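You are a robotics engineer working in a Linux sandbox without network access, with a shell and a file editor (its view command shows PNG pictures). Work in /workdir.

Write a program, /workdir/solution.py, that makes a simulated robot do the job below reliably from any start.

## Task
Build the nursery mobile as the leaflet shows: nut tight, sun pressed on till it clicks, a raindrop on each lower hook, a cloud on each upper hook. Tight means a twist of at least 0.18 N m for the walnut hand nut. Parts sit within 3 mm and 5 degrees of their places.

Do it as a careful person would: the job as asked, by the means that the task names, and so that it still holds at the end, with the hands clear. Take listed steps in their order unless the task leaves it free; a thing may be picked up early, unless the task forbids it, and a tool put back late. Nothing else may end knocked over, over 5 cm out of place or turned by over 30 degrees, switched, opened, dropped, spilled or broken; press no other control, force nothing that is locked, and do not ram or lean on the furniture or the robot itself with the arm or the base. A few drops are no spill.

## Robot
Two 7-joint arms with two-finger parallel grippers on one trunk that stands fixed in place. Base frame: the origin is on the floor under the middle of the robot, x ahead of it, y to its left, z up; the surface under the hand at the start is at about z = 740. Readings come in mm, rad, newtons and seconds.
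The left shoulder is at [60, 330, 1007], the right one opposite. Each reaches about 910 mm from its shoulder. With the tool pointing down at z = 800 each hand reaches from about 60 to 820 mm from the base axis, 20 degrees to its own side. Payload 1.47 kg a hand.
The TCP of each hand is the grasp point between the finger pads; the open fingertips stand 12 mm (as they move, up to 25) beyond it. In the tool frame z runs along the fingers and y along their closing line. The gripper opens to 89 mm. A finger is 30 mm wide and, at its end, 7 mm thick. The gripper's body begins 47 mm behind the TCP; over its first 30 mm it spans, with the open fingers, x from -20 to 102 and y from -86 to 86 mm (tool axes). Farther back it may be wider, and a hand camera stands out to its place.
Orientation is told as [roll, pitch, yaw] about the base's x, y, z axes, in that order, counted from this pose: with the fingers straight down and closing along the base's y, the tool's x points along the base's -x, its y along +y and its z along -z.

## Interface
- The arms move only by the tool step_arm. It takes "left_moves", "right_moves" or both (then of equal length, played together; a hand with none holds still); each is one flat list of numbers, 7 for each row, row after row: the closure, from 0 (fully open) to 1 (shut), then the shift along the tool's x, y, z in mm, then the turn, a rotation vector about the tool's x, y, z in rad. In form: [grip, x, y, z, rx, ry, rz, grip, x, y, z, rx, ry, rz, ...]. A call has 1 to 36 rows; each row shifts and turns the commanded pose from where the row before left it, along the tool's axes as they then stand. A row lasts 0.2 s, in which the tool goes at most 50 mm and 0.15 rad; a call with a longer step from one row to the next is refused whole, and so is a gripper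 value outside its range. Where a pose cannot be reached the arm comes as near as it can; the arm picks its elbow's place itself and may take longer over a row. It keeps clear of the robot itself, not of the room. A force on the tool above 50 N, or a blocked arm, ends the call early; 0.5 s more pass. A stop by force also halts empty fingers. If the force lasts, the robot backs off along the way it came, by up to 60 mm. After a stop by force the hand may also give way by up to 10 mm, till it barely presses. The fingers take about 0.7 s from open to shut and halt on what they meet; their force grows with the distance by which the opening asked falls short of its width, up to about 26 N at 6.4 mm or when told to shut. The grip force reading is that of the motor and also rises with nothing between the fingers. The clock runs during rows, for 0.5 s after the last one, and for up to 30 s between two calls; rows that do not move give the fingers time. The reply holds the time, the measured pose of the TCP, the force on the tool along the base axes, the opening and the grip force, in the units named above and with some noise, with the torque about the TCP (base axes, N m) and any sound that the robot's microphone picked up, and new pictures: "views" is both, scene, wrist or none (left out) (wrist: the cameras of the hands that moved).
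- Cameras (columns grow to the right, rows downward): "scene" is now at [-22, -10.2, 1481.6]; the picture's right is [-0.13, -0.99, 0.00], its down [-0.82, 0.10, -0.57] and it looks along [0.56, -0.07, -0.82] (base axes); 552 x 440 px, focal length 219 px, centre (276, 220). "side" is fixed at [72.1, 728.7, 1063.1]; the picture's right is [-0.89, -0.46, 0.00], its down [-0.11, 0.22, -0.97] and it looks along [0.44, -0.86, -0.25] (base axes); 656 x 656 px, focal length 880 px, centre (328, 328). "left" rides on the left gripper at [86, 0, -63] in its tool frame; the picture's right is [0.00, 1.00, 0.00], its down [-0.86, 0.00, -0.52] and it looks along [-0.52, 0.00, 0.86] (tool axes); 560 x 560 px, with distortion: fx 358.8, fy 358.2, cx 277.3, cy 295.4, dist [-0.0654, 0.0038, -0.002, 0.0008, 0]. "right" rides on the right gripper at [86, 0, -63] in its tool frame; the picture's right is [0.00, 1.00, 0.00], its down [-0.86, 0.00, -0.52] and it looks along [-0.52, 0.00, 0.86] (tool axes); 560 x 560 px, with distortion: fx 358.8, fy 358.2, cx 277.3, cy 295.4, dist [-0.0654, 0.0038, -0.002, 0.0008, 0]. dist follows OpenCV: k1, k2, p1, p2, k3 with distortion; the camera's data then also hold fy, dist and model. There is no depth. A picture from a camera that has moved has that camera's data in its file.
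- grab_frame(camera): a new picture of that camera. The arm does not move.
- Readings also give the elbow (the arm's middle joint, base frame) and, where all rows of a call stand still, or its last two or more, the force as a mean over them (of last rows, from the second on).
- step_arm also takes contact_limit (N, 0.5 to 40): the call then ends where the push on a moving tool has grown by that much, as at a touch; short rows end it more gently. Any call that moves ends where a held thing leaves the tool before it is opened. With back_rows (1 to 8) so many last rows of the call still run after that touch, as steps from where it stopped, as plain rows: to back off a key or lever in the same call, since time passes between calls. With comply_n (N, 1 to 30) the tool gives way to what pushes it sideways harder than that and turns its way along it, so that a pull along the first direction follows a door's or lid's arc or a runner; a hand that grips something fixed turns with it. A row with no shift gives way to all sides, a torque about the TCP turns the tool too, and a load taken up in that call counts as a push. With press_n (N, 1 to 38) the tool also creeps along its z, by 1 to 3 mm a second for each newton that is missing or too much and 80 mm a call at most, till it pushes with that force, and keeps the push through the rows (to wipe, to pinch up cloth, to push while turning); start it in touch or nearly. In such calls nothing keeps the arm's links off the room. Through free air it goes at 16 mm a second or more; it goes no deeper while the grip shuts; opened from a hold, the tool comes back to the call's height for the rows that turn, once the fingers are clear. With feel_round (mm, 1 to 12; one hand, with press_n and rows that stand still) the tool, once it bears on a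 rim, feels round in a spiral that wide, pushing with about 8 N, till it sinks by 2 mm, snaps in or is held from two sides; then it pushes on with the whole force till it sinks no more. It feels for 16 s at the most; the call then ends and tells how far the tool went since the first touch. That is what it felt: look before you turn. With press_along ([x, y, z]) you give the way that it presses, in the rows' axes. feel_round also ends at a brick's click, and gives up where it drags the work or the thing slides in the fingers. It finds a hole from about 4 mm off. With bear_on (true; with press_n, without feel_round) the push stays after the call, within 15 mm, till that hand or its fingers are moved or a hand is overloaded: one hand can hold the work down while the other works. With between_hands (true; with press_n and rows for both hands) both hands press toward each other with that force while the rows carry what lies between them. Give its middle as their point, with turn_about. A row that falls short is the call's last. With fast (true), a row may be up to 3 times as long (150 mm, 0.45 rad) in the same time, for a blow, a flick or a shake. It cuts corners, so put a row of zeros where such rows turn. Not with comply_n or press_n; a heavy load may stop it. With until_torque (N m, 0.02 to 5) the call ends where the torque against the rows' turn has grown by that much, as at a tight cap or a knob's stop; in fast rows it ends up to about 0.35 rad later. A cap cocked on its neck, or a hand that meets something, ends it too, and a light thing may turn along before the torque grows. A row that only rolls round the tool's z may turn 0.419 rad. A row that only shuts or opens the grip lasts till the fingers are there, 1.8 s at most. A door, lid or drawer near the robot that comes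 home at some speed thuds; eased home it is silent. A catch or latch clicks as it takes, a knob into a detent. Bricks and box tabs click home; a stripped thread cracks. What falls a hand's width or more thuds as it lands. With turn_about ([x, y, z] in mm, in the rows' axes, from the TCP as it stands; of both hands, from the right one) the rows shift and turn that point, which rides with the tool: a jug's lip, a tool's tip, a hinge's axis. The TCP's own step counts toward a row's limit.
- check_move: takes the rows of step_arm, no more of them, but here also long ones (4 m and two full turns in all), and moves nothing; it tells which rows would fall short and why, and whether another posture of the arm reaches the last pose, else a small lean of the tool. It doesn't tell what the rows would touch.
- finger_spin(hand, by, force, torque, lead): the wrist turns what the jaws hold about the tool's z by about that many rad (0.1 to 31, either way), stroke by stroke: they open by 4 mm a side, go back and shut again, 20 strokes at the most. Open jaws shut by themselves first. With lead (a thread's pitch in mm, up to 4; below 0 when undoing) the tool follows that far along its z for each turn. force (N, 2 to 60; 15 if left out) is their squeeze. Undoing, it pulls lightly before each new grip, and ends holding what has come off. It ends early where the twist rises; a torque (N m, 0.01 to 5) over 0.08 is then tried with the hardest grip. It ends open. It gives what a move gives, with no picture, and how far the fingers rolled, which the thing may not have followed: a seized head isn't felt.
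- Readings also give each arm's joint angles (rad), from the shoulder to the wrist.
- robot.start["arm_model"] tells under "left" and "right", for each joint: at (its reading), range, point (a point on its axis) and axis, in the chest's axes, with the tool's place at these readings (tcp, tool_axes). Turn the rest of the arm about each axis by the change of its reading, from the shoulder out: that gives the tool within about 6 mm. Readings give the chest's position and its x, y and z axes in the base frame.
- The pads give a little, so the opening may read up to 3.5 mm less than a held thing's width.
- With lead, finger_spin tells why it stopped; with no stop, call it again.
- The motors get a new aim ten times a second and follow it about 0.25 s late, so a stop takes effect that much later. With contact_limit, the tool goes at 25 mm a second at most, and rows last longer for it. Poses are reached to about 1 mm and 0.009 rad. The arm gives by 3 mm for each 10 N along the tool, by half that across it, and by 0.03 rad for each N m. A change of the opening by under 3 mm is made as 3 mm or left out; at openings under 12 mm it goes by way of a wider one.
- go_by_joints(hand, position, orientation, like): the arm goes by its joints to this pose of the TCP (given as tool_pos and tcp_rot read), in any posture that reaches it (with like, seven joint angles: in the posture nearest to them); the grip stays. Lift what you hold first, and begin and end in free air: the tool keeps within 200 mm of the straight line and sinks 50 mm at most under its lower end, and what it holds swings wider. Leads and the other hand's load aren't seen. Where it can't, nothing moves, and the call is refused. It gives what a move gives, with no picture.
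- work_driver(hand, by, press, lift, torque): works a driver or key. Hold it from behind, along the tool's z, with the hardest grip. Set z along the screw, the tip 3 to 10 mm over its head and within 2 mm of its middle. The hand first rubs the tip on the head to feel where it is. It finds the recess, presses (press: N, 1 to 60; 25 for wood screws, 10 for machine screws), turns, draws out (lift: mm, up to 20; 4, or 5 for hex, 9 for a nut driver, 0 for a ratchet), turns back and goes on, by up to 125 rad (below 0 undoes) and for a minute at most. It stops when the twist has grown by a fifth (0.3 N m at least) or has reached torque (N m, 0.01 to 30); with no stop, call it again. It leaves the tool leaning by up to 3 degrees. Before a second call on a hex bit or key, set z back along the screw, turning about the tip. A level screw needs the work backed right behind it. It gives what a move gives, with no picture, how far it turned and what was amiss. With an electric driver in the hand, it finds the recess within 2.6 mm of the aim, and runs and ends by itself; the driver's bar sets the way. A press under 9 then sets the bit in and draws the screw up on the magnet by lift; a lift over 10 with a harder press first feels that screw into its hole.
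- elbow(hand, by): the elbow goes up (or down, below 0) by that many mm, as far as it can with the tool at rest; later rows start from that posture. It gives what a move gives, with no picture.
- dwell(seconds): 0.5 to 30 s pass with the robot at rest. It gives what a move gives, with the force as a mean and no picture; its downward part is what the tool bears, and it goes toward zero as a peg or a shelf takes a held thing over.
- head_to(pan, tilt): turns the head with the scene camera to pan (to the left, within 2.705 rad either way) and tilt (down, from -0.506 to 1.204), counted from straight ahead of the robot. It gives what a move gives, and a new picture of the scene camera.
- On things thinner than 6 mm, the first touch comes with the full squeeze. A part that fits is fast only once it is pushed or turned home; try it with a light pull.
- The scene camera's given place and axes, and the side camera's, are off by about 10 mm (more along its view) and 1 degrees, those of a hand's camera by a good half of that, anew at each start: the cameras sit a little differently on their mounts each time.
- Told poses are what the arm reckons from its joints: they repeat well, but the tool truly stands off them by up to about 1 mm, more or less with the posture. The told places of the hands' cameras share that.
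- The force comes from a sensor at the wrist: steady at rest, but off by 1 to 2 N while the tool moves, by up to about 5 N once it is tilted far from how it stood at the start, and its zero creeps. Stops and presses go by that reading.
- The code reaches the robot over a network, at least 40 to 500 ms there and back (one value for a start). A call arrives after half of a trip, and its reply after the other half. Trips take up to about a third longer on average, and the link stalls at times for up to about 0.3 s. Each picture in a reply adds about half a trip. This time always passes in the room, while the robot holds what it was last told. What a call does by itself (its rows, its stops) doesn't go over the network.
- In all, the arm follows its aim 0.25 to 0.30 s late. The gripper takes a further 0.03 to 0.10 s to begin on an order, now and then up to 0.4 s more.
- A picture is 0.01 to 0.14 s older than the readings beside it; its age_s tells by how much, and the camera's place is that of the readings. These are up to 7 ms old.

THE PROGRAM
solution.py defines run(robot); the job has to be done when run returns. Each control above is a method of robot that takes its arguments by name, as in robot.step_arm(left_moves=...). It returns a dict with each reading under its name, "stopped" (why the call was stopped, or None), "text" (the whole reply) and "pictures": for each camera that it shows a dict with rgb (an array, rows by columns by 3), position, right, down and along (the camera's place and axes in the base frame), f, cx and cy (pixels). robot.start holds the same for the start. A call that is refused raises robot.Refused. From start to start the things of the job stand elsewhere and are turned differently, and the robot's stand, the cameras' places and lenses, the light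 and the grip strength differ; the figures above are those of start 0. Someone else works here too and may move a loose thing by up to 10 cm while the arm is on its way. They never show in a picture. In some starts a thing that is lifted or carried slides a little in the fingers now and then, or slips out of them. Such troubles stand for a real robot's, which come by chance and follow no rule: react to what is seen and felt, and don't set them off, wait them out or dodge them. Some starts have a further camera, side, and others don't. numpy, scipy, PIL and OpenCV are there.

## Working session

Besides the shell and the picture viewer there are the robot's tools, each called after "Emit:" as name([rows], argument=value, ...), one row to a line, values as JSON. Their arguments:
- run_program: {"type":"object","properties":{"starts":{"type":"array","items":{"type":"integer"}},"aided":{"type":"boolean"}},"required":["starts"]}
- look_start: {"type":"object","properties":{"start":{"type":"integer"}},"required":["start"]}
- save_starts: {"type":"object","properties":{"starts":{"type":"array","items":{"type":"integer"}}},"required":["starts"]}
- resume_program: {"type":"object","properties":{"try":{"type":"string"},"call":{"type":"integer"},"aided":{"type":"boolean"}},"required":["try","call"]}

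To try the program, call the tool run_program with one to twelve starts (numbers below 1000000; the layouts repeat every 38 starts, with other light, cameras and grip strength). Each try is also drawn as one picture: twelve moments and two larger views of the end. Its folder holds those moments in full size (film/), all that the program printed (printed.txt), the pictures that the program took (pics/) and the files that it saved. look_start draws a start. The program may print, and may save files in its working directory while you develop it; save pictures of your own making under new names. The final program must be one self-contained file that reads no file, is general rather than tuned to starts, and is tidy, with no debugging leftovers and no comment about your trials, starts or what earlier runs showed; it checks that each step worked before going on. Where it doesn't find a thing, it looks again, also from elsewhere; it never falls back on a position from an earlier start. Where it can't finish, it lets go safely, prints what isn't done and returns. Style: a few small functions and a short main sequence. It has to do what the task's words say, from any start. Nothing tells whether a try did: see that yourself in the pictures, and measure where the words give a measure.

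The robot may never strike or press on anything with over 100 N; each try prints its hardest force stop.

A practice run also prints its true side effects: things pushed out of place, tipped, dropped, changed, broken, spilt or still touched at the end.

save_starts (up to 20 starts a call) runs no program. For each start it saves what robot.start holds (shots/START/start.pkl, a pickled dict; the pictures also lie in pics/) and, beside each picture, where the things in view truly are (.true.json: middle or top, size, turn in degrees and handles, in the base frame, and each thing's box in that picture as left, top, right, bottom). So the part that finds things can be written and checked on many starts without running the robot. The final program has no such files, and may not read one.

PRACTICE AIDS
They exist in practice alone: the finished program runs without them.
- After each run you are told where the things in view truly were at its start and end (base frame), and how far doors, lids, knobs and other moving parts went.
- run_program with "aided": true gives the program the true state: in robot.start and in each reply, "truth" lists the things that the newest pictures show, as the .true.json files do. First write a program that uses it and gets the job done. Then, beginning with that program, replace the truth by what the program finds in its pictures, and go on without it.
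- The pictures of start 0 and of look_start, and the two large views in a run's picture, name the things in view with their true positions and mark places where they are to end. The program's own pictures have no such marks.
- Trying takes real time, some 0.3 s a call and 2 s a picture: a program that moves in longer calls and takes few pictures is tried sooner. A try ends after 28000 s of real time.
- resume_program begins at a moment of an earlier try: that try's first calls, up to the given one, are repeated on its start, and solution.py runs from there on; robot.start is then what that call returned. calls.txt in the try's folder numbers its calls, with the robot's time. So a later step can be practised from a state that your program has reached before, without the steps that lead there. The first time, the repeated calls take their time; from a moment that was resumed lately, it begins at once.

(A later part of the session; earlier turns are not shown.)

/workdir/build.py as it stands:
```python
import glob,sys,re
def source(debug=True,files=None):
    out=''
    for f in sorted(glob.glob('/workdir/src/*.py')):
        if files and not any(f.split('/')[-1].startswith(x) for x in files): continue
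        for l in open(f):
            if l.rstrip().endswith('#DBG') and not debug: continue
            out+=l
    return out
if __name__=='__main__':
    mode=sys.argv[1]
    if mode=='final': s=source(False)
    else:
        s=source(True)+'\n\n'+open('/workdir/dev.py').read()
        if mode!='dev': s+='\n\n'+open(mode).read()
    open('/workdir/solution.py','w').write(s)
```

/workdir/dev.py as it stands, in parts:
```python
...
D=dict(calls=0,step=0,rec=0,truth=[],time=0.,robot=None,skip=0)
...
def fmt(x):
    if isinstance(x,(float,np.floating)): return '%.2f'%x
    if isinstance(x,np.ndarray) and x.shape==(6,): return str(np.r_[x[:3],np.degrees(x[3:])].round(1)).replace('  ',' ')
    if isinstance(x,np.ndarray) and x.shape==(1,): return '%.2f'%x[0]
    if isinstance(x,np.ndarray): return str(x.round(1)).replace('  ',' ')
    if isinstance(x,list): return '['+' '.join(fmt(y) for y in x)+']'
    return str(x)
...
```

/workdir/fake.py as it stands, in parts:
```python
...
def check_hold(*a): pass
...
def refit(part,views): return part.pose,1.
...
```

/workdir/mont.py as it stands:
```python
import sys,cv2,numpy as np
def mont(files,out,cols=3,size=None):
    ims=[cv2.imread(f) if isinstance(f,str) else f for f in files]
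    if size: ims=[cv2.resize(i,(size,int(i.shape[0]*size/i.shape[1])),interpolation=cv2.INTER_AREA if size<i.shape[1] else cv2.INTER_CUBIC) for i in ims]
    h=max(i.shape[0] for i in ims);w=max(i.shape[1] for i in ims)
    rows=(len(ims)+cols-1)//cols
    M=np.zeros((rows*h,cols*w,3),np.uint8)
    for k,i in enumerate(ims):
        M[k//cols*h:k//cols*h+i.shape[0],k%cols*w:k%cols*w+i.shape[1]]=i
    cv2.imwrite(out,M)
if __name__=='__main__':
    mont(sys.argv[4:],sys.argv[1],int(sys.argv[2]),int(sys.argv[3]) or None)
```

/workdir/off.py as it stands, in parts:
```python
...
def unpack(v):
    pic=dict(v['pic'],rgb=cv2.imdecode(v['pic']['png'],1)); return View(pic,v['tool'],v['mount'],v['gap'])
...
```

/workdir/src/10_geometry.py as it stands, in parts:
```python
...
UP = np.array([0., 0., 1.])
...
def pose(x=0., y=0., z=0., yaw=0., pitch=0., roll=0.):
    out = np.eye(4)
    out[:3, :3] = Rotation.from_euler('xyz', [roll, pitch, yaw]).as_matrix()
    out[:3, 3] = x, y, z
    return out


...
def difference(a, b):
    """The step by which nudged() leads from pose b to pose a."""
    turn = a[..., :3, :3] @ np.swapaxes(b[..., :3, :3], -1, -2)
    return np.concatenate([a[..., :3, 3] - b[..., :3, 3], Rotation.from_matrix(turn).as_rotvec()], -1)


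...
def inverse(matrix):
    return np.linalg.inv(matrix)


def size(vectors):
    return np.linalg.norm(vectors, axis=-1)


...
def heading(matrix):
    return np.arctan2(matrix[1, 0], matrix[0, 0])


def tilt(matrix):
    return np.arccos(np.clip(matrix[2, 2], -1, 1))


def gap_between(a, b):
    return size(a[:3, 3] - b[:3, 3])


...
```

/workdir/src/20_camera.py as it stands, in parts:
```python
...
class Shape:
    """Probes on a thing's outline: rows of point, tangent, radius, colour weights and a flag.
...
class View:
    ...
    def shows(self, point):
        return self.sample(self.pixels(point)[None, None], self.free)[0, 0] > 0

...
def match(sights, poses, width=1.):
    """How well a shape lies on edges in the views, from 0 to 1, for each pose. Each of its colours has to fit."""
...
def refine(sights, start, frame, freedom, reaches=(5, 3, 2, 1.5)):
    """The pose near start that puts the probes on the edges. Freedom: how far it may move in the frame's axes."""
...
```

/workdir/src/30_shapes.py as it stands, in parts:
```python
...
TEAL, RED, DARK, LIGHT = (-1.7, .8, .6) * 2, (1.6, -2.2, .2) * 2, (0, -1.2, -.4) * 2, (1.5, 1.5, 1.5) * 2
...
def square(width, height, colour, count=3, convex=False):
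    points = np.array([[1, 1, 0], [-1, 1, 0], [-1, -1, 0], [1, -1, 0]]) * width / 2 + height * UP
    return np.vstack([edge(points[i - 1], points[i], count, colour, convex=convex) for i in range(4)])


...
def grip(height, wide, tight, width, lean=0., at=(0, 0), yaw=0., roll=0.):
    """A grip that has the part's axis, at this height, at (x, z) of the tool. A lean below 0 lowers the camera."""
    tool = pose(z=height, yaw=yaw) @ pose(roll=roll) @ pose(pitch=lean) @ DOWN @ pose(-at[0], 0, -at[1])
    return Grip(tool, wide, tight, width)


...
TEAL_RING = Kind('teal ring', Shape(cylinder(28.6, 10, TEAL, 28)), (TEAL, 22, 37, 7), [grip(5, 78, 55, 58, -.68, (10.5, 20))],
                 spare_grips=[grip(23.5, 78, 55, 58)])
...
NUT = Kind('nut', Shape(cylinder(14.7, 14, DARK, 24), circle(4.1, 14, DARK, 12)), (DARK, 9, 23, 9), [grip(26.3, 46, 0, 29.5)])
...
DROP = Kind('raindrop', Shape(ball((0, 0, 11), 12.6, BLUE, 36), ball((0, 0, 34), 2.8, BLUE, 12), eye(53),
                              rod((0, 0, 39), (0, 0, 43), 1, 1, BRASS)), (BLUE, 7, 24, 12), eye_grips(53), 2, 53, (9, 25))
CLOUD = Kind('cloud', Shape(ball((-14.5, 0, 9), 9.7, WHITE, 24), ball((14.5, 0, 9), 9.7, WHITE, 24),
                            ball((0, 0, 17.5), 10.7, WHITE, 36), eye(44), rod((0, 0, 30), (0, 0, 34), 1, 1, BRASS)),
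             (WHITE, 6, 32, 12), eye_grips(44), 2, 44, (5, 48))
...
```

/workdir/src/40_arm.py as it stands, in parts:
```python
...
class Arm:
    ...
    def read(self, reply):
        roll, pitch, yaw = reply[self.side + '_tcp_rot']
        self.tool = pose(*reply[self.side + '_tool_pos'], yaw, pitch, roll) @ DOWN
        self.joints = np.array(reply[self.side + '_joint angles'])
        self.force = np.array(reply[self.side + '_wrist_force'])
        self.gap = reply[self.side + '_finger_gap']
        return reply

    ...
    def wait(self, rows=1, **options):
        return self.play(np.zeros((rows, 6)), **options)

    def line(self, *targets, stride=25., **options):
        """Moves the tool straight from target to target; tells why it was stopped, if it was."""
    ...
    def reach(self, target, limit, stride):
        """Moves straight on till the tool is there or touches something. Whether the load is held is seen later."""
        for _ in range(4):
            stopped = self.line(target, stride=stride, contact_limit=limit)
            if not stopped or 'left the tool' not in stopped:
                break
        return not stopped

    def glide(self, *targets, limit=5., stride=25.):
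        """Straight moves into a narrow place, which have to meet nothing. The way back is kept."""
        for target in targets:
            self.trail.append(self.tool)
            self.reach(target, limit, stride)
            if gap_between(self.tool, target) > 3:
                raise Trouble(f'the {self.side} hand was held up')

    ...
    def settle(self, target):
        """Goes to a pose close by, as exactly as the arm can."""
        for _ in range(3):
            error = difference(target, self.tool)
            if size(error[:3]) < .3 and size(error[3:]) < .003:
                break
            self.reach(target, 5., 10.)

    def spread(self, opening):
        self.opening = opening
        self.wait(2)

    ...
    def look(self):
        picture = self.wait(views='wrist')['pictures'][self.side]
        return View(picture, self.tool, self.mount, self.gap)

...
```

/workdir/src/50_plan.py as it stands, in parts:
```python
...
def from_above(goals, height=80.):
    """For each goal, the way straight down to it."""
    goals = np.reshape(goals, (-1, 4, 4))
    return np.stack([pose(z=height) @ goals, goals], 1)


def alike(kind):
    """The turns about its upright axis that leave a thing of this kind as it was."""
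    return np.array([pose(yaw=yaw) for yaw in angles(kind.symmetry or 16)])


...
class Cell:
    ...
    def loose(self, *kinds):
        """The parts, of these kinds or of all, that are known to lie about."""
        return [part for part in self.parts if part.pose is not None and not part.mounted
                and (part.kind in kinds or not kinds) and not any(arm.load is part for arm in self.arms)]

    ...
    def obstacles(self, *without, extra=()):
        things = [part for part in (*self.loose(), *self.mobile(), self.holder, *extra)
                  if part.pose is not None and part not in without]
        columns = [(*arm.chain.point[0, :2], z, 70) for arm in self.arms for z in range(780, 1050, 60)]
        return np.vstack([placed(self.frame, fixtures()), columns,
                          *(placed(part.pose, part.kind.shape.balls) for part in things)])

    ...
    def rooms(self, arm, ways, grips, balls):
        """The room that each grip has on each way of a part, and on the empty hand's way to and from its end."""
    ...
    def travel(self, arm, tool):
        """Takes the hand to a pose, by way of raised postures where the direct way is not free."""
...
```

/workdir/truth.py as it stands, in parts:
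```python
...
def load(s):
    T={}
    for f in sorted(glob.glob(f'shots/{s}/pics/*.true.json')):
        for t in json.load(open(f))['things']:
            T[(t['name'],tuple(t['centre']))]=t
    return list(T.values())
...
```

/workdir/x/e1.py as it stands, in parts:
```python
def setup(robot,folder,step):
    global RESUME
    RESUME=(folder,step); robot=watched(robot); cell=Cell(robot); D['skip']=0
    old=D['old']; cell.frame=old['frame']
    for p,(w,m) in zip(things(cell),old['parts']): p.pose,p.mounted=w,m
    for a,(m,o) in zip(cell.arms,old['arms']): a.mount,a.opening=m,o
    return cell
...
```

Emit:
resume_program(try="022_start12", call=143)

```text
start 12: the program ran to its end; ended at 529 s after 151 calls; force stops 0; side effects: mb post is still touched; picture: runs/023_start12/film.png
truly, at the start (base frame, mm): mobile post middle [578.0, 199.0, 852.0], turned -91.0 degrees; teal felt ring middle [566.0, 339.0, 752.0], turned -91.0 degrees; large hook cross middle [385.0, 284.0, 756.0], turned -91.0 degrees; white spacer sleeve middle [342.0, 157.0, 769.0], turned -117.0 degrees; small hook cross middle [530.0, -110.0, 756.0], turned -91.0 degrees; red spacer ring middle [442.0, -8.0, 752.0], turned 40.0 degrees; blue felt raindrop middle [293.0, 146.0, 779.0], turned -150.0 degrees; white felt cloud middle [369.0, -79.0, 774.0], turned 3.0 degrees; blue felt raindrop middle [344.0, 6.0, 779.0], turned -55.0 degrees; white felt cloud middle [443.0, -250.0, 748.0], turned 16.0 degrees; blue felt raindrop middle [513.0, -239.0, 772.0], turned -2.0 degrees; white felt cloud middle [353.0, 65.0, 774.0], turned 30.0 degrees; blue felt raindrop middle [349.0, -235.0, 772.0], turned 27.0 degrees; white felt cloud middle [413.0, -129.0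, 774.0], turned -137.0 degrees; walnut hand nut middle [300.0, -44.0, 754.0], turned 21.0 degrees; yellow felt sun middle [573.0, 116.0, 762.0], turned 65.0 degrees
truly, at the end (base frame, mm): mobile post middle [459.0, 91.0, 874.0], turned -91.0 degrees; teal felt ring middle [566.0, 339.0, 752.0], turned -91.0 degrees; large hook cross middle [385.0, 284.0, 756.0], turned -91.0 degrees; white spacer sleeve middle [342.0, 157.0, 769.0], turned -117.0 degrees; small hook cross middle [530.0, -110.0, 756.0], turned -91.0 degrees; red spacer ring middle [453.0, -93.0, 752.0], turned 34.0 degrees; blue felt raindrop middle [293.0, 146.0, 779.0], turned -150.0 degrees; white felt cloud middle [369.0, -79.0, 774.0], turned 3.0 degrees; blue felt raindrop middle [344.0, 6.0, 779.0], turned -55.0 degrees; white felt cloud middle [443.0, -250.0, 748.0], turned 16.0 degrees; blue felt raindrop middle [513.0, -239.0, 772.0], turned -2.0 degrees; white felt cloud middle [307.0, -145.0, 774.0], turned -3.0 degrees; blue felt raindrop middle [349.0, -235.0, 772.0], turned 27.0 degrees; white felt cloud middle [413.0, -129.0, 774.0], turned -137.0 degrees; walnut hand nut middle [300.0, -44.0, 754.0], turned 21.0 degrees; yellow felt sun middle [554.0, 274.0, 762.0], turned -3.0 degrees
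.2 -0.3 -0.3 -0.  0.2] z 18.0 tip [-1. -0.3 18. -0.2 0.1 -0.2] [-0.8  0.   0.4]
tap 0 0 -1.5 e [-1.6 0.7 -0.6 0.2 0.2 0.1] z 7.0 tip [-0.3 0.6 7.  0.2 0.1 -1.1] [-1.2 -0.2  0. ]
tap 0 0 -3 e [ 0.3 -0.7 0.9 -0.1 0.1 -0.1] z 7.7 tip [-0.4 0.5 7.7 -0.1 0. -3.4] [-0.4 -0.7 -0.2]
tap 0 0 -4.5 e [-0.4 -0.1 -0.4 0.  0. -0.1] z 17.8 tip [-0.4 0.1 17.8 0.1 0.1 -4.9] [-0.6  0.   0.2]
tap 0 0 1.5 e [ 0.2 -0.2 0.2 0.  0.  0.2] z 18.0 tip [-0.3 0.2 18.  0.1 0.1 1.3] [-0.3 -0.2  0.1]
tap 0 0 0 e [ 0.1 0.2 -0.7 0.  0.  0.2] z 17.3 tip [ 0.2 0.3 17.3 0.1 0.  0.3] [-0.2 -0.1 -0.4]
tap 1.5 0 0 e [0.1 0. 0.3 0. 0. 0.2] z 7.7 tip [ 0.7 0.  7.7 0.  0. -0.2] [-0.4 -0.3 -0.3]
tap -1.5 0 0 e [ 0.5 0. -0.9 0.  0.  0.3] z 18.1 tip [ 0.3 0.1 18.1 0.1 -0.3 0.2] [ 0.6 -0.2  0.2]
tap 0 1.5 0 e [-0.4 -0.5 -0.1 -0.1 0.2 -0.2] z 8.0 tip [-0.3 0.4 8. -0.2 -0.1 -0. ] [-0.1 -0.8 -0.5]
tap 0 -1.5 0 e [-0.5 -0.8 0.3 0.1 0.1 0. ] z 19.8 tip [ 1. -2.1 19.8 -0.1 -0.1 -0.1] [-0.3 -0.2  0.6]
tap 0 0 0 e [0. 0.2 0.6 0.1 0.1 0. ] z 17.3 tip [ 0.3 0. 17.3 0. -0.1 -0.1] [-0.4  0.  -0.3]
feel 2 0 -1.5 z 18.1 tip [ 4.3 -0.5 18.1 -0.1 -0.3 -2.1] [-0.8 -0.2  7.4] 17.30000000000001 None []
feel 0 2.5 -1.5 z -3.3 tip [ 2.1 1.4 -3.3 -0.4 -0.4 -1.2] [-1.2 -2.1  7.8] 18.69999999999999 None []
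feel -2.5 -1 -1.5 z 15.0 tip [-0.4 -1.7 15. -0.1 -0.3 -1.7] [-1.3 -0.1  7.7] 17.299999999999955 None []
feel 1.5 -1.5 1 z 13.3 tip [ 4.5 -2.5 13.3 0. -0.3 0.5] [-1.7 -0.4  9.3] 17.30000000000001 None []
feel 0 0 -1.5 z 11.8 tip [ 2.2 -1. 11.8 -0. -0.5 -2.1] [-1.4 -0.6  7.4] 17.300000000000068 None []
time: 527.7
left_tool_pos: [459.3, 90.6, 938.7]
left_tcp_rot: [0.0, 0.009, 3.119]
left_wrist_force: [-1.4, -0.6, 7.4]
left_mean force: [-0.52, -0.02, 7.41]
left_moment: [-0.04, 0.08, 0.02]
left_finger_gap: 9.9
left_grasp_force: 27.4
left_joint angles: [0.38, 0.01, 0.162, 2.115, -0.007, 1.007, 0.524]
left_elbow: [107.9, 302.3, 1299.1]
right_tool_pos: [290.2, -330.6, 1230.1]
right_tcp_rot: [-0.002, 0.002, -3.14]
right_wrist_force: [-0.2, -0.4, 1.1]
right_mean force: [-0.09, -0.41, 1.16]
right_moment: [0.04, -0.04, -0.02]
right_finger_gap: 36.0
right_grasp_force: 0.1
right_joint angles: [0.0, -0.639, -0.002, 1.815, 0.0, 1.963, -0.002]
right_elbow: [-73.1, -330.1, 1272.9]
left joints allow a turn about the tool's z of: [3.491, -2.443]
the left tool went since the first touch: [0.5, -0.2, -1.6]
chest position: [-0.2, -0.1, 1007.0]
chest axes: [[1.0, 0.0, 0.0001], [0.0, 1.0, 0.0], [-0.0001, 0.0, 1.0]]
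head pan, tilt: [0.042, 0.897]
```

Emit:
resume_program(try="022_start0", call=71)

```text
start 0: the program ran to its end; ended at 350 s after 126 calls; force stops 0; side effects: none; picture: runs/024_start0/film.png
truly, at the start (base frame, mm): mobile post middle [578.0, 99.0, 852.0], turned -91.0 degrees; teal felt ring middle [566.0, 240.0, 752.0], turned -91.0 degrees; large hook cross middle [385.0, 184.0, 756.0], turned -91.0 degrees; white spacer sleeve middle [340.0, 24.0, 769.0], turned 79.0 degrees; small hook cross middle [530.0, -210.0, 756.0], turned -91.0 degrees; red spacer ring middle [282.0, 45.0, 752.0], turned -136.0 degrees; blue felt raindrop middle [348.0, -89.0, 779.0], turned 128.0 degrees; white felt cloud middle [356.0, -166.0, 774.0], turned -91.0 degrees; blue felt raindrop middle [468.0, -357.0, 750.0], turned 177.0 degrees; white felt cloud middle [380.0, -257.0, 774.0], turned -91.0 degrees; blue felt raindrop middle [445.0, -245.0, 779.0], turned -19.0 degrees; white felt cloud middle [329.0, -21.0, 774.0], turned -9.0 degrees; blue felt raindrop middle [341.0, -345.0, 772.0], turned 81.0 degrees; white felt cloud middle [478.0, -104.0, 774.0], turned 171.0 degrees; walnut hand nut middle [405.0, -108.0, 754.0], turned 173.0 degrees; yellow felt sun middle [587.0, -121.0, 762.0], turned -91.0 degrees
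truly, at the end (base frame, mm): mobile post middle [578.0, 99.0, 852.0], turned -91.0 degrees; teal felt ring middle [566.0, 240.0, 752.0], turned -91.0 degrees; large hook cross middle [385.0, 184.0, 756.0], turned -91.0 degrees; white spacer sleeve middle [340.0, 24.0, 769.0], turned 79.0 degrees; small hook cross middle [530.0, -210.0, 756.0], turned -91.0 degrees; red spacer ring middle [282.0, 45.0, 752.0], turned -136.0 degrees; blue felt raindrop middle [348.0, -89.0, 779.0], turned 128.0 degrees; white felt cloud middle [356.0, -166.0, 774.0], turned -91.0 degrees; blue felt raindrop middle [468.0, -357.0, 750.0], turned 177.0 degrees; white felt cloud middle [380.0, -257.0, 774.0], turned -91.0 degrees; blue felt raindrop middle [445.0, -245.0, 779.0], turned -19.0 degrees; white felt cloud middle [329.0, -21.0, 774.0], turned -9.0 degrees; blue felt raindrop middle [341.0, -345.0, 772.0], turned 81.0 degrees; white felt cloud middle [444.0, -98.0, 758.0], turned -109.0 degrees; walnut hand nut middle [303.0, -237.0, 754.0], turned 84.0 degrees; yellow felt sun middle [587.0, -121.0, 762.0], turned -91.0 degrees
17.5 0.8082997671651656 [(18.9, 2.3, np.float64(0.4), False), (18.9, 2.4, np.float64(0.5), True), (18.5, 2.0, np.float64(0.7), True), (17.8, 1.8, None), (17.8, 1.4, None)]
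16 0.8013129031544683 [(17.5, 5.6, np.float64(2.6), False), (17.5, 4.4, np.float64(0.2), True), (16.8, 2.2, np.float64(0.2), False), (15.7, 0.1, 'stopped in row 3 (ri'), (15.7, 0.1, None)]
14.5 0.07865689417147434 [(14.7, 0.0, np.float64(0.4), False), (14.7, 0.0, np.float64(0.1), False), (14.7, 0.0, np.float64(0.2), False), (14.7, 0.1, None), (14.7, 0.2, None)]
13 0.07740579892804518 [(12.9, 0.1, np.float64(0.1), False), (12.9, 0.1, np.float64(0.2), False), (12.9, 0.0, np.float64(0.2), False), (12.9, 0.0, None), (12.9, 0.0, None)]
17.5 0.04271872669279952 [(17.5, 0.2, np.float64(0.1), False), (17.5, 0.3, np.float64(0.2), False), (17.5, 0.0, np.float64(0.2), False), (17.5, 0.1, None), (17.5, 0.0, None)]
16 0.03456998488435973 [(15.7, 0.0, np.float64(0.0), False), (15.7, 0.0, np.float64(0.0), False), (15.7, 0.0, np.float64(0.0), False), (15.7, 0.1, None), (15.7, 0.0, None)]
14.5 0.07353701366896345 [(14.7, 0.1, np.float64(0.0), False), (14.7, 0.0, np.float64(0.1), False), (14.7, 0.0, np.float64(0.1), False), (14.7, 0.1, None), (14.7, 0.1, None)]
11 0.07684260885685064 [(10.5, 0.1, np.float64(-0.1), False), (10.5, 0.0, np.float64(0.0), False), (10.5, 0.0, np.float64(0.0), False), (10.5, 0.1, None), (10.5, 0.0, None)]
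```

```bash
cd /workdir && head -12 runs/023_start12/printed.txt | cut -c1-170; ls runs/024_start0/pics | head -30; python - <<'E'
import cv2,glob,numpy as np
fs=sorted(glob.glob('/workdir/runs/024_start0/pics/*right.png'))[:6]
cv2.imwrite('/workdir/v/a.png',np.vstack([np.hstack([cv2.resize(cv2.imread(f)[130:430,130:430],(450,450)) for f in fs[i:i+3]]) for i in (0,3)])); print(fs)
E
```

```text
seat [458.7  91.6 926.9] 0.013592653589793124 0.0
tap 0 0 0 e [ 0.2 0.4 0.3 0. -0.1 -0.1] z 17.6 tip [ 0.  0.3 17.6 0.1 0.1 -0.2] [-0.5 -0.2 -0.5]
tap 0.5 0 0 e [-0.3 -0.4 -0.8 -0.1 -0.1 0.1] z 17.4 tip [-0. -0.5 17.4 -0.3 0.1 -0.1] [-0.4  0.2 -0.4]
tap -0.5 0 0 e [ 0.9 0.3 -0.8 -0.1 -0. -0.3] z 7.8 tip [ 0.1 -0.3 7.8 -0.3 -0. -0.2] [-0.4  0.2 -0.3]
tap 0 0.5 0 e [-0.5 -0.3 -0.7 -0.  0.1 0.2] z 8.3 tip [ 0.2 0.5 8.3 0.1 0. -0.2] [-0.4 -0.2 -0.3]
tap 0 -0.5 0 e [-0.3 -0.1 -0.2 -0.1 0.1 0.2] z 18.3 tip [ 0.9 -0.4 18.3 -0.3 -0.1 0.3] [-0.5  0.5  0.3]
tap 1 0 0 e [-0.1 0.3 -0.4 -0.  0.1 -0.3] z 7.3 tip [ 0.6 0.1 7.3 0.1 0.1 -0.2] [-0.7 -0.1 -0.4]
tap -1 0 0 e [-0.5 -0.8 0.3 -0.1 0.1 0.1] z 17.7 tip [ 0.2 0.1 17.7 0.1 -0.4 -0.2] [-0.1  0.2 -0.5]
tap 0 1 0 e [ 0.1 0.1 -0.7 0. -0.1 0.2] z 7.1 tip [ 0.  0.7 7.1 -0.1 -0. -0.2] [-0.1 -0.6 -0.1]
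tap 0 -1 0 e [-0.6 0.7 -0.7 0. -0.1 0.2] z 8.4 tip [-1.1 -0.7 8.4 -0.1 0.2 -0.2] [ 0.8  0.6 -0.5]
tap 0 0 0 e [-0.9 -0.2 -0.3 -0.3 -0.  0.2] z 18.0 tip [-1. -0.3 18. -0.2 0.1 -0.2] [-0.8  0.   0.4]
tap 0 0 -1.5 e [-1.6 0.7 -0.6 0.2 0.2 0.1] z 7.0 tip [-0.3 0.6 7.  0.2 0.1 -1.1] [-1.2 -0.2  0. ]
090_right.json
090_right.png
091_right.json
091_right.png
103_right.json
103_right.png
110_right.json
110_right.png
122_right.json
122_right.png
129_right.json
129_right.png
140_right.json
140_right.png
147_right.json
147_right.png
158_right.json
158_right.png
165_right.json
165_right.png
176_right.json
176_right.png
183_right.json
183_right.png
194_right.json
194_right.png
201_right.json
201_right.png
212_right.json
212_right.png
['/workdir/runs/024_start0/pics/090_right.png', '/workdir/runs/024_start0/pics/091_right.png', '/workdir/runs/024_start0/pics/103_right.png', '/workdir/runs/024_start0/pics/110_right.png', '/workdir/runs/024_start0/pics/122_right.png', '/workdir/runs/024_start0/pics/129_right.png']
```

View /workdir/v/a.png

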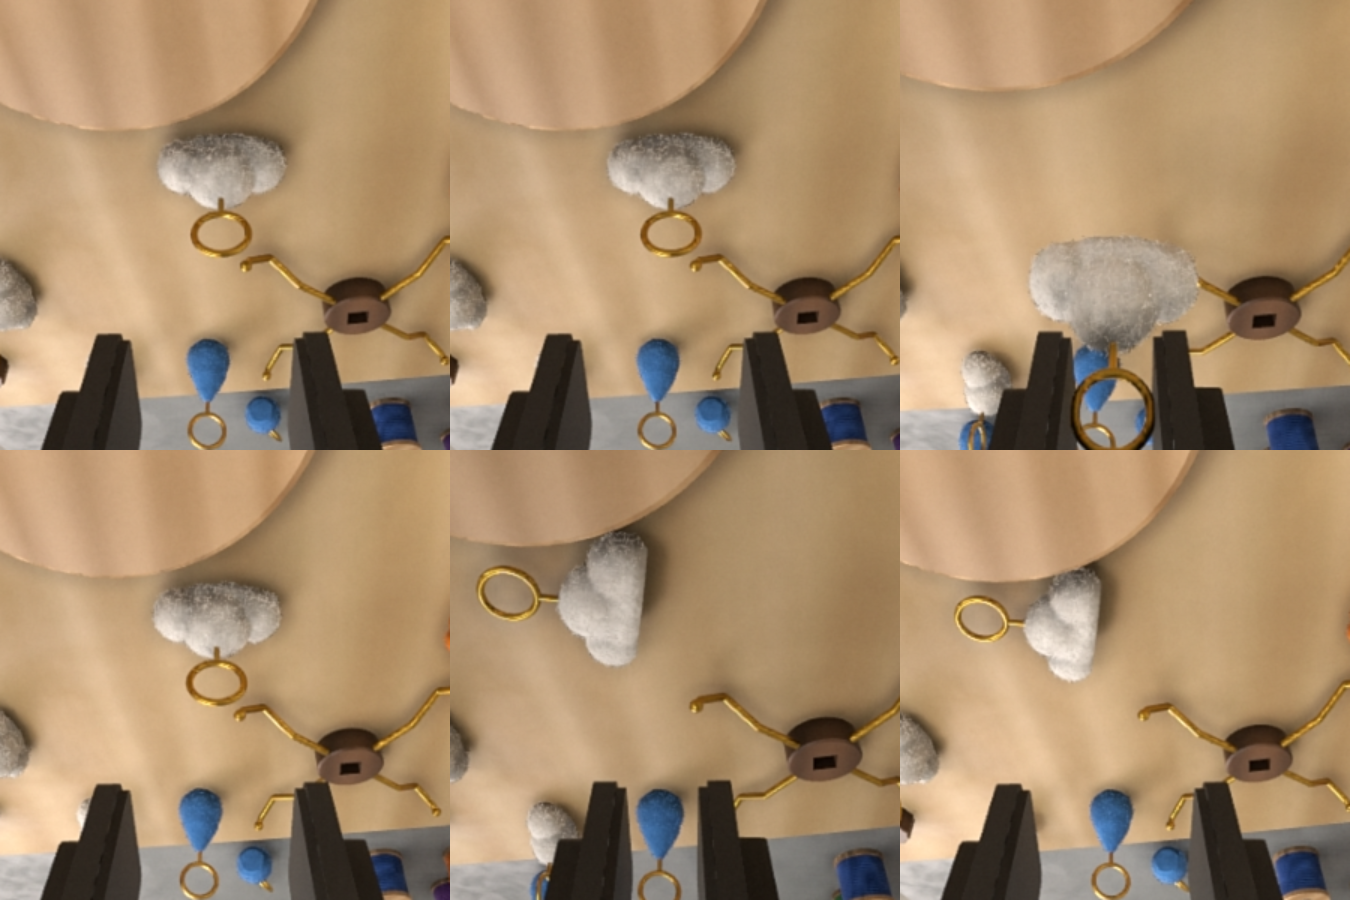

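```bash
cd /workdir
python - <<'E'
s=open('/workdir/x/e1.py').read()
open('/workdir/x/common.py','w').write(s[:s.index('def run')])
E
cat x/common.py > x/e2.py; cat >> x/e2.py <<'E'
def hold_test(arm,name,tool,tight,wide):
    arm.glide(tool@pose(z=-35),tool@pose(z=-6),limit=3.); arm.settle(tool); arm.trail=[]
    arm.opening=tight; L=[]; g=arm.side+'_grasp_force'
    for n in (1,2): r=arm.wait(n); L.append((arm.gap,r[g],float(arm.force[2]),bool(r['stopped'])))
    s=arm.line(pose(z=70)@tool,contact_limit=12.); r=arm.wait(1,views='wrist'); L.append((arm.gap,r[g],s and s[:20]))
    s=arm.line(pose(z=70)@tool@pose(roll=.3),pose(z=70)@tool@pose(roll=-.3),pose(z=70)@tool); r=arm.wait(36); r=arm.wait(36,views='wrist'); L.append((arm.gap,r[g],s,r['stopped']))
    print(name,D['calls'],L)
    arm.reach(pose(z=5)@tool,5.,25.); arm.reach(tool,2.5,2.5); arm.spread(wide); arm.line(tool@pose(z=-80))
def run(robot):
    t=robot.start['time']
    if abs(t-133.3)<2:
        cell=setup(robot,'022_start0',3); arm=cell.arms[1]; arm.opening=36.; cell.first(NUT).pose=pose(303,-237,747)
        for kind,at in ((CLOUD,pose(477,-104,747)),(DROP,pose(445,-245,747))):
            part=min(cell.loose(kind),key=lambda p:gap_between(p.pose,at))
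            W=48 if kind is CLOUD else 25
            for name,g in (('corner',grip(kind.eye,20,0,2.3,0,(19,25))),('corner2',grip(kind.eye,20,0,2.3,0,(20,27.5))),('side',grip(kind.eye,20,0,2.3,.3,(20,18))),
                           ('body',grip(9 if kind is CLOUD else 11,W+13,W-3.5,W,0,(0,18),np.pi/2)),('body tight',grip(9 if kind is CLOUD else 11,W+13,W-7,W,0,(0,18),np.pi/2))):
                starts=part.pose@alike(kind); part.pose=starts[np.argmax(cell.rooms(arm,from_above(starts),[g],cell.obstacles(part))[0])]
                arm.spread(g.wide); cell.travel(arm,part.pose@g.tool@pose(z=-80))
                part.pose,q=refit(part,[arm.look()]); print(q,part.pose[:3,3],np.degrees(heading(part.pose)))
                if q<.4: break
                hold_test(arm,kind.name+' '+name,part.pose@g.tool,g.tight,g.wide)
    else:
        cell=setup(robot,'022_start12',5); arm=cell.arms[0]; arm.opening=55.
        ring=cell.first(TEAL_RING); G=TEAL_RING.grips[0]; arm.load,arm.grip,arm.hold=ring,G,inverse(G.tool)
        here=arm.tool@arm.hold; P=np.array([459.8,91.8]); seat=pose(*P,771,heading(here))
        def at(x,y,z): return pose(x,y,z-771)@seat@G.tool
        first=True
        for dx,dy in ((0,0),(2,0),(-2,0),(0,2),(0,-2),(2.5,2.5),(-2.5,-2.5),(-2.5,2.5)):
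            if first: arm.line(at(dx,dy,970),contact_limit=4.)
            arm.reach(at(dx,dy,853),4.,25.); arm.settle(at(dx,dy,853)); first=False
            v0=arm.look(); arm.hold=inverse(G.tool); check_hold(arm,v0); h0=arm.hold
            n=np.arange(1,33); way=[at(dx+r*np.cos(a),dy+r*np.sin(a),851-8*k/32) for k,r,a in zip(n,np.minimum(n*.2,2.8),n*np.pi/4)]+[at(dx,dy,840)]
            r=arm.line(*way); v1=arm.look(); check_hold(arm,v1); w=arm.tool@arm.hold
            print('ring',dx,dy,D['calls'],r,'before',fmt(difference(h0,inverse(G.tool))),'after',fmt(difference(arm.hold,inverse(G.tool))),'z %.1f tilt %.1f'%(w[2,3],np.degrees(tilt(w))),arm.gap,arm.force)
            if w[2,3]>845: print('stuck'); arm.reach(at(0,0,858),4.,5.); arm.line(*[pose(-dx,-dy)@x for x in way])
            arm.reach(at(0,0,776),4.,25.); arm.reach(at(0,0,771),4.,2.); arm.spread(78.); arm.line(at(0,0,772)); arm.settle(at(0,0,771)); arm.spread(55.)
E
python build.py x/e2.py
```

```text
(no output)
```

Emit:
resume_program(try="022_start0", call=71)

```text
start 0: the program ran to its end; ended at 534 s after 178 calls; force stops 0; side effects: none; picture: runs/025_start0/film.png
truly, at the start (base frame, mm): mobile post middle [578.0, 99.0, 852.0], turned -91.0 degrees; teal felt ring middle [566.0, 240.0, 752.0], turned -91.0 degrees; large hook cross middle [385.0, 184.0, 756.0], turned -91.0 degrees; white spacer sleeve middle [340.0, 24.0, 769.0], turned 79.0 degrees; small hook cross middle [530.0, -210.0, 756.0], turned -91.0 degrees; red spacer ring middle [282.0, 45.0, 752.0], turned -136.0 degrees; blue felt raindrop middle [348.0, -89.0, 779.0], turned 128.0 degrees; white felt cloud middle [356.0, -166.0, 774.0], turned -91.0 degrees; blue felt raindrop middle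 [468.0, -357.0, 750.0], turned 177.0 degrees; white felt cloud middle [380.0, -257.0, 774.0], turned -91.0 degrees; blue felt raindrop middle [445.0, -245.0, 779.0], turned -19.0 degrees; white felt cloud middle [329.0, -21.0, 774.0], turned -9.0 degrees; blue felt raindrop middle [341.0, -345.0, 772.0], turned 81.0 degrees; white felt cloud middle [478.0, -104.0, 774.0], turned 171.0 degrees; walnut hand nut middle [405.0, -108.0, 754.0], turned 173.0 degrees; yellow felt sun middle [587.0, -121.0, 762.0], turned -91.0 degrees
truly, at the end (base frame, mm): mobile post middle [578.0, 99.0, 852.0], turned -91.0 degrees; teal felt ring middle [566.0, 240.0, 752.0], turned -91.0 degrees; large hook cross middle [385.0, 184.0, 756.0], turned -91.0 degrees; white spacer sleeve middle [340.0, 24.0, 769.0], turned 79.0 degrees; small hook cross middle [530.0, -210.0, 756.0], turned -91.0 degrees; red spacer ring middle [282.0, 45.0, 752.0], turned -136.0 degrees; blue felt raindrop middle [348.0, -89.0, 779.0], turned 128.0 degrees; white felt cloud middle [356.0, -166.0, 774.0], turned -91.0 degrees; blue felt raindrop middle [468.0, -357.0, 750.0], turned 177.0 degrees; white felt cloud middle [380.0, -257.0, 774.0], turned -91.0 degrees; blue felt raindrop middle [445.0, -242.0, 779.0], turned -19.0 degrees; white felt cloud middle [329.0, -21.0, 774.0], turned -9.0 degrees; blue felt raindrop middle [341.0, -345.0, 772.0], turned 81.0 degrees; white felt cloud middle [536.0, -93.0, 758.0], turned 107.0 degrees; walnut hand nut middle [303.0, -237.0, 754.0], turned 84.0 degrees; yellow felt sun middle [587.0, -121.0, 762.0], turned -91.0 degrees
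0.7799980332633532 [ 477.25 -102.88  746.45] 171.06432845353012
cloud corner 62 [(2.4, 22.8, 0.4, False), (2.4, 21.8, 0.4, False), (2.4, 22.2, None), (2.4, 22.3, None, None)]
0.79338136753013 [ 476.45 -102.22  746.5 ] 171.11723866215337
cloud corner2 81 [(2.4, 22.2, 0.3, False), (2.4, 22.6, 0.6, False), (2.4, 22.8, None), (2.4, 22.7, None, None)]
0.8449113578136482 [ 479.06 -102.09  746.56] -9.215926530321413
cloud side 102 [(2.4, 22.6, 0.5, False), (2.4, 22.6, 0.4, False), (0.0, 21.2, 'stopped in row 2 (ri'), (0.0, 20.5, None, None)]
0.6984317423467694 [ 483.78 -104.04  746.59] 171.59044151682943
cloud body 122 [(44.8, 0.4, 0.1, False), (44.4, 0.8, 0.2, False), (44.4, 1.2, None), (44.1, 0.0, 'stopped in row 13 (right hand): the held thing left the tool; the commanded pose is now the measured one', None)]
0.014216028563556369 [481.53 -96.98 746.59] 173.24563760254506
0.8508467981185738 [ 444.42 -243.94  747.03] 160.40885406015505
raindrop corner 144 [(2.4, 22.0, 0.1, False), (2.4, 23.0, 0.0, False), (2.4, 22.8, None), (2.4, 22.5, None, None)]
0.8616173727530707 [ 445.27 -242.89  747.05] 160.37971272909363
raindrop corner2 163 [(2.4, 22.1, 0.2, False), (2.4, 22.6, 0.2, False), (2.4, 22.5, None), (2.4, 22.2, None, None)]
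0.8953294829085582 [ 444.45 -242.24  747.04] 159.9110231235086
raindrop side 182 [(2.4, 22.7, 0.1, False), (2.4, 22.0, -0.1, False), (2.4, 22.0, None), (2.4, 22.8, None, None)]
0.881028346508942 [ 445.04 -243.09  746.97] 160.20653594079374
raindrop body 202 [(21.7, 2.1, 0.0, False), (21.7, 1.6, 0.0, False), (21.7, 1.2, None), (21.7, 0.9, None, None)]
0.8814627780390348 [ 445.25 -241.94  746.91] 160.6655640368316
raindrop body tight 221 [(19.2, 3.5, -0.1, False), (19.2, 3.3, 0.1, False), (19.2, 3.4, None), (19.2, 3.4, None, None)]
```

Emit:
resume_program(try="022_start12", call=168)

```text
start 12: the program ran to its end; ended at 562 s after 135 calls; force stops 0; side effects: mb puddle is still touched; picture: runs/026_start12/film.png
truly, at the start (base frame, mm): mobile post middle [578.0, 199.0, 852.0], turned -91.0 degrees; teal felt ring middle [566.0, 339.0, 752.0], turned -91.0 degrees; large hook cross middle [385.0, 284.0, 756.0], turned -91.0 degrees; white spacer sleeve middle [342.0, 157.0, 769.0], turned -117.0 degrees; small hook cross middle [530.0, -110.0, 756.0], turned -91.0 degrees; red spacer ring middle [442.0, -8.0, 752.0], turned 40.0 degrees; blue felt raindrop middle [293.0, 146.0, 779.0], turned -150.0 degrees; white felt cloud middle [369.0, -79.0, 774.0], turned 3.0 degrees; blue felt raindrop middle [344.0, 6.0, 779.0], turned -55.0 degrees; white felt cloud middle [443.0, -250.0, 748.0], turned 16.0 degrees; blue felt raindrop middle [513.0, -239.0, 772.0], turned -2.0 degrees; white felt cloud middle [353.0, 65.0, 774.0], turned 30.0 degrees; blue felt raindrop middle [349.0, -235.0, 772.0], turned 27.0 degrees; white felt cloud middle [413.0, -129.0, 774.0], turned -137.0 degrees; walnut hand nut middle [300.0, -44.0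, 754.0], turned 21.0 degrees; yellow felt sun middle [573.0, 116.0, 762.0], turned 65.0 degrees
truly, at the end (base frame, mm): mobile post middle [460.0, 92.0, 854.0], turned -91.0 degrees; teal felt ring middle [460.0, 91.0, 776.0], turned -10.0 degrees; large hook cross middle [385.0, 284.0, 756.0], turned -91.0 degrees; white spacer sleeve middle [342.0, 157.0, 769.0], turned -117.0 degrees; small hook cross middle [530.0, -110.0, 756.0], turned -91.0 degrees; red spacer ring middle [453.0, -93.0, 752.0], turned 34.0 degrees; blue felt raindrop middle [293.0, 146.0, 779.0], turned -150.0 degrees; white felt cloud middle [369.0, -79.0, 774.0], turned 3.0 degrees; blue felt raindrop middle [344.0, 6.0, 779.0], turned -55.0 degrees; white felt cloud middle [443.0, -250.0, 748.0], turned 16.0 degrees; blue felt raindrop middle [513.0, -239.0, 772.0], turned -2.0 degrees; white felt cloud middle [307.0, -145.0, 774.0], turned -3.0 degrees; blue felt raindrop middle [349.0, -235.0, 772.0], turned 27.0 degrees; white felt cloud middle [413.0, -129.0, 774.0], turned -137.0 degrees; walnut hand nut middle [300.0, -44.0, 754.0], turned 21.0 degrees; yellow felt sun middle [554.0, 274.0, 762.0], turned -3.0 degrees
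ring 0 0 155 stopped in row 12 (left hand): the held thing left the tool; the commanded pose is now the measured one before [-0.1 0.1 0.2 0.  0.2 -0. ] after [-0.3 0.2 0.2 0. -0.5 0. ] z 848.8 tilt 0.5 54.5 [-0.1 -0.1 -0.1]
stuck
ring 2 0 172 stopped in row 17 (left hand): the held thing left the tool; the commanded pose is now the measured one before [-0.7 -0.  0.2 -0.  0.4 0. ] after [ -2.7  0.1  1.7 -0. -12.4 -0. ] z 847.5 tilt 12.1 54.5 [-0.2 -0.1 -0.3]
stuck
ring -2 0 189 stopped in row 16 (left hand): the held thing left the tool; the commanded pose is now the measured one before [-0.8 0.  0.1 0.  0.5 -0. ] after [-2.4 0. -0.3 -0.1 6.1 -0. ] z 848.7 tilt 6.3 54.5 [-0.2 -0.1 -0.3]
stuck
ring 0 2 204 stopped in row 13 (left hand): the held thing left the tool; the commanded pose is now the measured one before [-0.2 0.  0.2 -0. -0.2 0. ] after [ 0.9 -0. -1.7 -0.1 4.4 -0. ] z 848.3 tilt 4.6 54.7 [-0.2  0.  -0.2]
stuck
ring 0 -2 221 stopped in row 15 (left hand): the held thing left the tool; the commanded pose is now the measured one before [ 0.1 0.  0.3 -0.  0.3 0. ] after [-3.7 0.  4.4 0. -5. -0. ] z 846.6 tilt 4.9 55.2 [-0.2 -0.1 -0.2]
stuck
ring 2.5 2.5 238 stopped in row 21 (left hand): the held thing left the tool; the commanded pose is now the measured one before [-0.4 -0.1 0. -0.  0.6 0. ] after [-1.1 -0.1 -0.1 -0.1 0.6 -0. ] z 846.8 tilt 0.7 54.5 [-0.2 -0.2  0.4]
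stuck
ring -2.5 -2.5 255 stopped in row 14 (left hand): the held thing left the tool; the commanded pose is now the measured one before [-0.4 0.1 0.2 -0.  0.3 0. ] after [-2.  0.2 -0.1 0. -0.3 0. ] z 849.2 tilt 0.5 54.5 [-0.1 -0.3 -0.3]
stuck
ring -2.5 2.5 272 stopped in row 16 (left hand): the held thing left the tool; the commanded pose is now the measured one before [-1.  0.1 -0.1 -0.  0.2 0. ] after [-1.  0.1 -1.5 -0.1 6. -0. ] z 849.4 tilt 5.9 54.7 [-0.3 -0.5 -0.5]
stuck
```

```bash
cd /workdir
cat > r2.py <<'E'
from off import *
sh=Shape(square(16.3,24,DARK,8))
for f in sorted(glob.glob('runs/022*/rec_*_track.pkl'))+sorted(glob.glob('runs/022*/rec_047_survey.pkl')):
    r=pickle.load(open(f,'rb')); vs=[unpack(v) for v in r['views']]
    if r.get('kind','base')!='base': continue
    P=r['fit'].copy() if 'fit' in r else r['frame']; P[2,3]=747; out=[]
    for v in vs:
        if not v.shows(P[:3,3]+24*UP): continue
        one=refine([(v,sh)],P,P,[5,5,1e-4,1e-4,1e-4,1],(5,3,2,1.5,1.5,1.5)); out.append((np.degrees(heading(one)),match([(v,sh)],one)[0],size(v.eye-one[:3,3])))
    print(f,' '.join('%.1f(%.2f,%d)'%o for o in out))
import json
rows=[]
for s in range(38):
    T={}
    for j in glob.glob(f'shots/{s}/pics/*.true.json'):
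        d=json.load(open(j)); d=d if isinstance(d,list) else d.get('things',d)
        for t in d:
            if t.get('tilt',0)>8: T[(t['name'],tuple(t['centre']))]=t
    if T: print(s,[(t['name'].split()[-1],t['centre'],t['tilt']) for t in T.values()])
E
python r2.py; python - <<'E'
import cv2,glob,numpy as np
fs=sorted(glob.glob('/workdir/runs/025_start0/pics/*right.png')); print([f[-13:-10] for f in fs])
fs=[fs[i] for i in (2,3,4,8,15,16)]
cv2.imwrite('/workdir/v/a.png',np.vstack([np.hstack([cv2.resize(cv2.imread(f)[130:430,130:430],(450,450)) for f in fs[i:i+3]]) for i in (0,3)]))
E
```

```text
runs/022_start0/rec_176_track.pkl -1.2(0.88,331) -1.0(0.88,332)
runs/022_start0/rec_303_track.pkl -0.9(0.88,331) -1.2(0.88,331)
runs/022_start12/rec_138_track.pkl -1.4(0.88,334) -1.1(0.88,334)
runs/022_start4/rec_065_track.pkl -1.2(0.87,316) -2.1(0.86,317)
runs/022_start0/rec_047_survey.pkl -1.2(0.88,354) -1.6(0.88,314) -1.5(0.88,305) -0.5(0.88,415) -1.6(0.88,338)
runs/022_start12/rec_047_survey.pkl -1.1(0.88,348) -1.2(0.88,355) -1.3(0.88,303) -0.5(0.88,418) -1.2(0.88,339)
runs/022_start4/rec_047_survey.pkl -1.2(0.88,351) -1.7(0.87,313) -1.3(0.88,304) -1.4(0.88,415) -1.4(0.88,338)
0 [('raindrop', [468.0, -357.0, 750.0], 95)]
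1 [('cloud', [449.0, -279.0, 771.0], 15)]
2 [('cloud', [385.0, -319.0, 771.0], 20)]
4 [('nut', [463.0, -315.0, 752.0], 21)]
8 [('raindrop', [338.0, -353.0, 748.0], 101)]
10 [('raindrop', [284.0, -256.0, 748.0], 101)]
11 [('cloud', [507.0, -228.0, 771.0], 14)]
12 [('cloud', [443.0, -250.0, 748.0], 103)]
13 [('cloud', [324.0, -248.0, 748.0], 103)]
14 [('cloud', [523.0, -251.0, 748.0], 103)]
16 [('raindrop', [513.0, -259.0, 751.0], 93)]
17 [('cloud', [484.0, -230.0, 768.0], 16)]
18 [('cloud', [352.0, -271.0, 771.0], 18)]
19 [('cloud', [373.0, -275.0, 770.0], 10), ('cloud', [520.0, -296.0, 751.0], 90), ('cloud', [432.0, -300.0, 751.0], 90)]
20 [('raindrop', [459.0, -300.0, 748.0], 102)]
22 [('raindrop', [275.0, -253.0, 748.0], 101)]
23 [('cloud', [459.0, -227.0, 770.0], 14)]
24 [('raindrop', [289.0, -205.0, 748.0], 101), ('cloud', [409.0, -193.0, 751.0], 90)]
26 [('raindrop', [367.0, -354.0, 748.0], 101)]
30 [('cloud', [440.0, -346.0, 751.0], 90), ('raindrop', [283.0, -353.0, 748.0], 101)]
31 [('raindrop', [421.0, -403.0, 748.0], 101)]
34 [('raindrop', [384.0, -352.0, 751.0], 93), ('cloud', [305.0, -347.0, 751.0], 90)]
37 [('raindrop', [527.0, -362.0, 750.0], 95), ('cloud', [456.0, -351.0, 748.0], 103)]
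['091', '094', '105', '109', '117', '127', '131', '142', '152', '156', '165', '175', '179', '187', '190', '200', '203', '211', '221', '224', '232', '242', '245', '254', '263', '267', '275', '284', '288']
```

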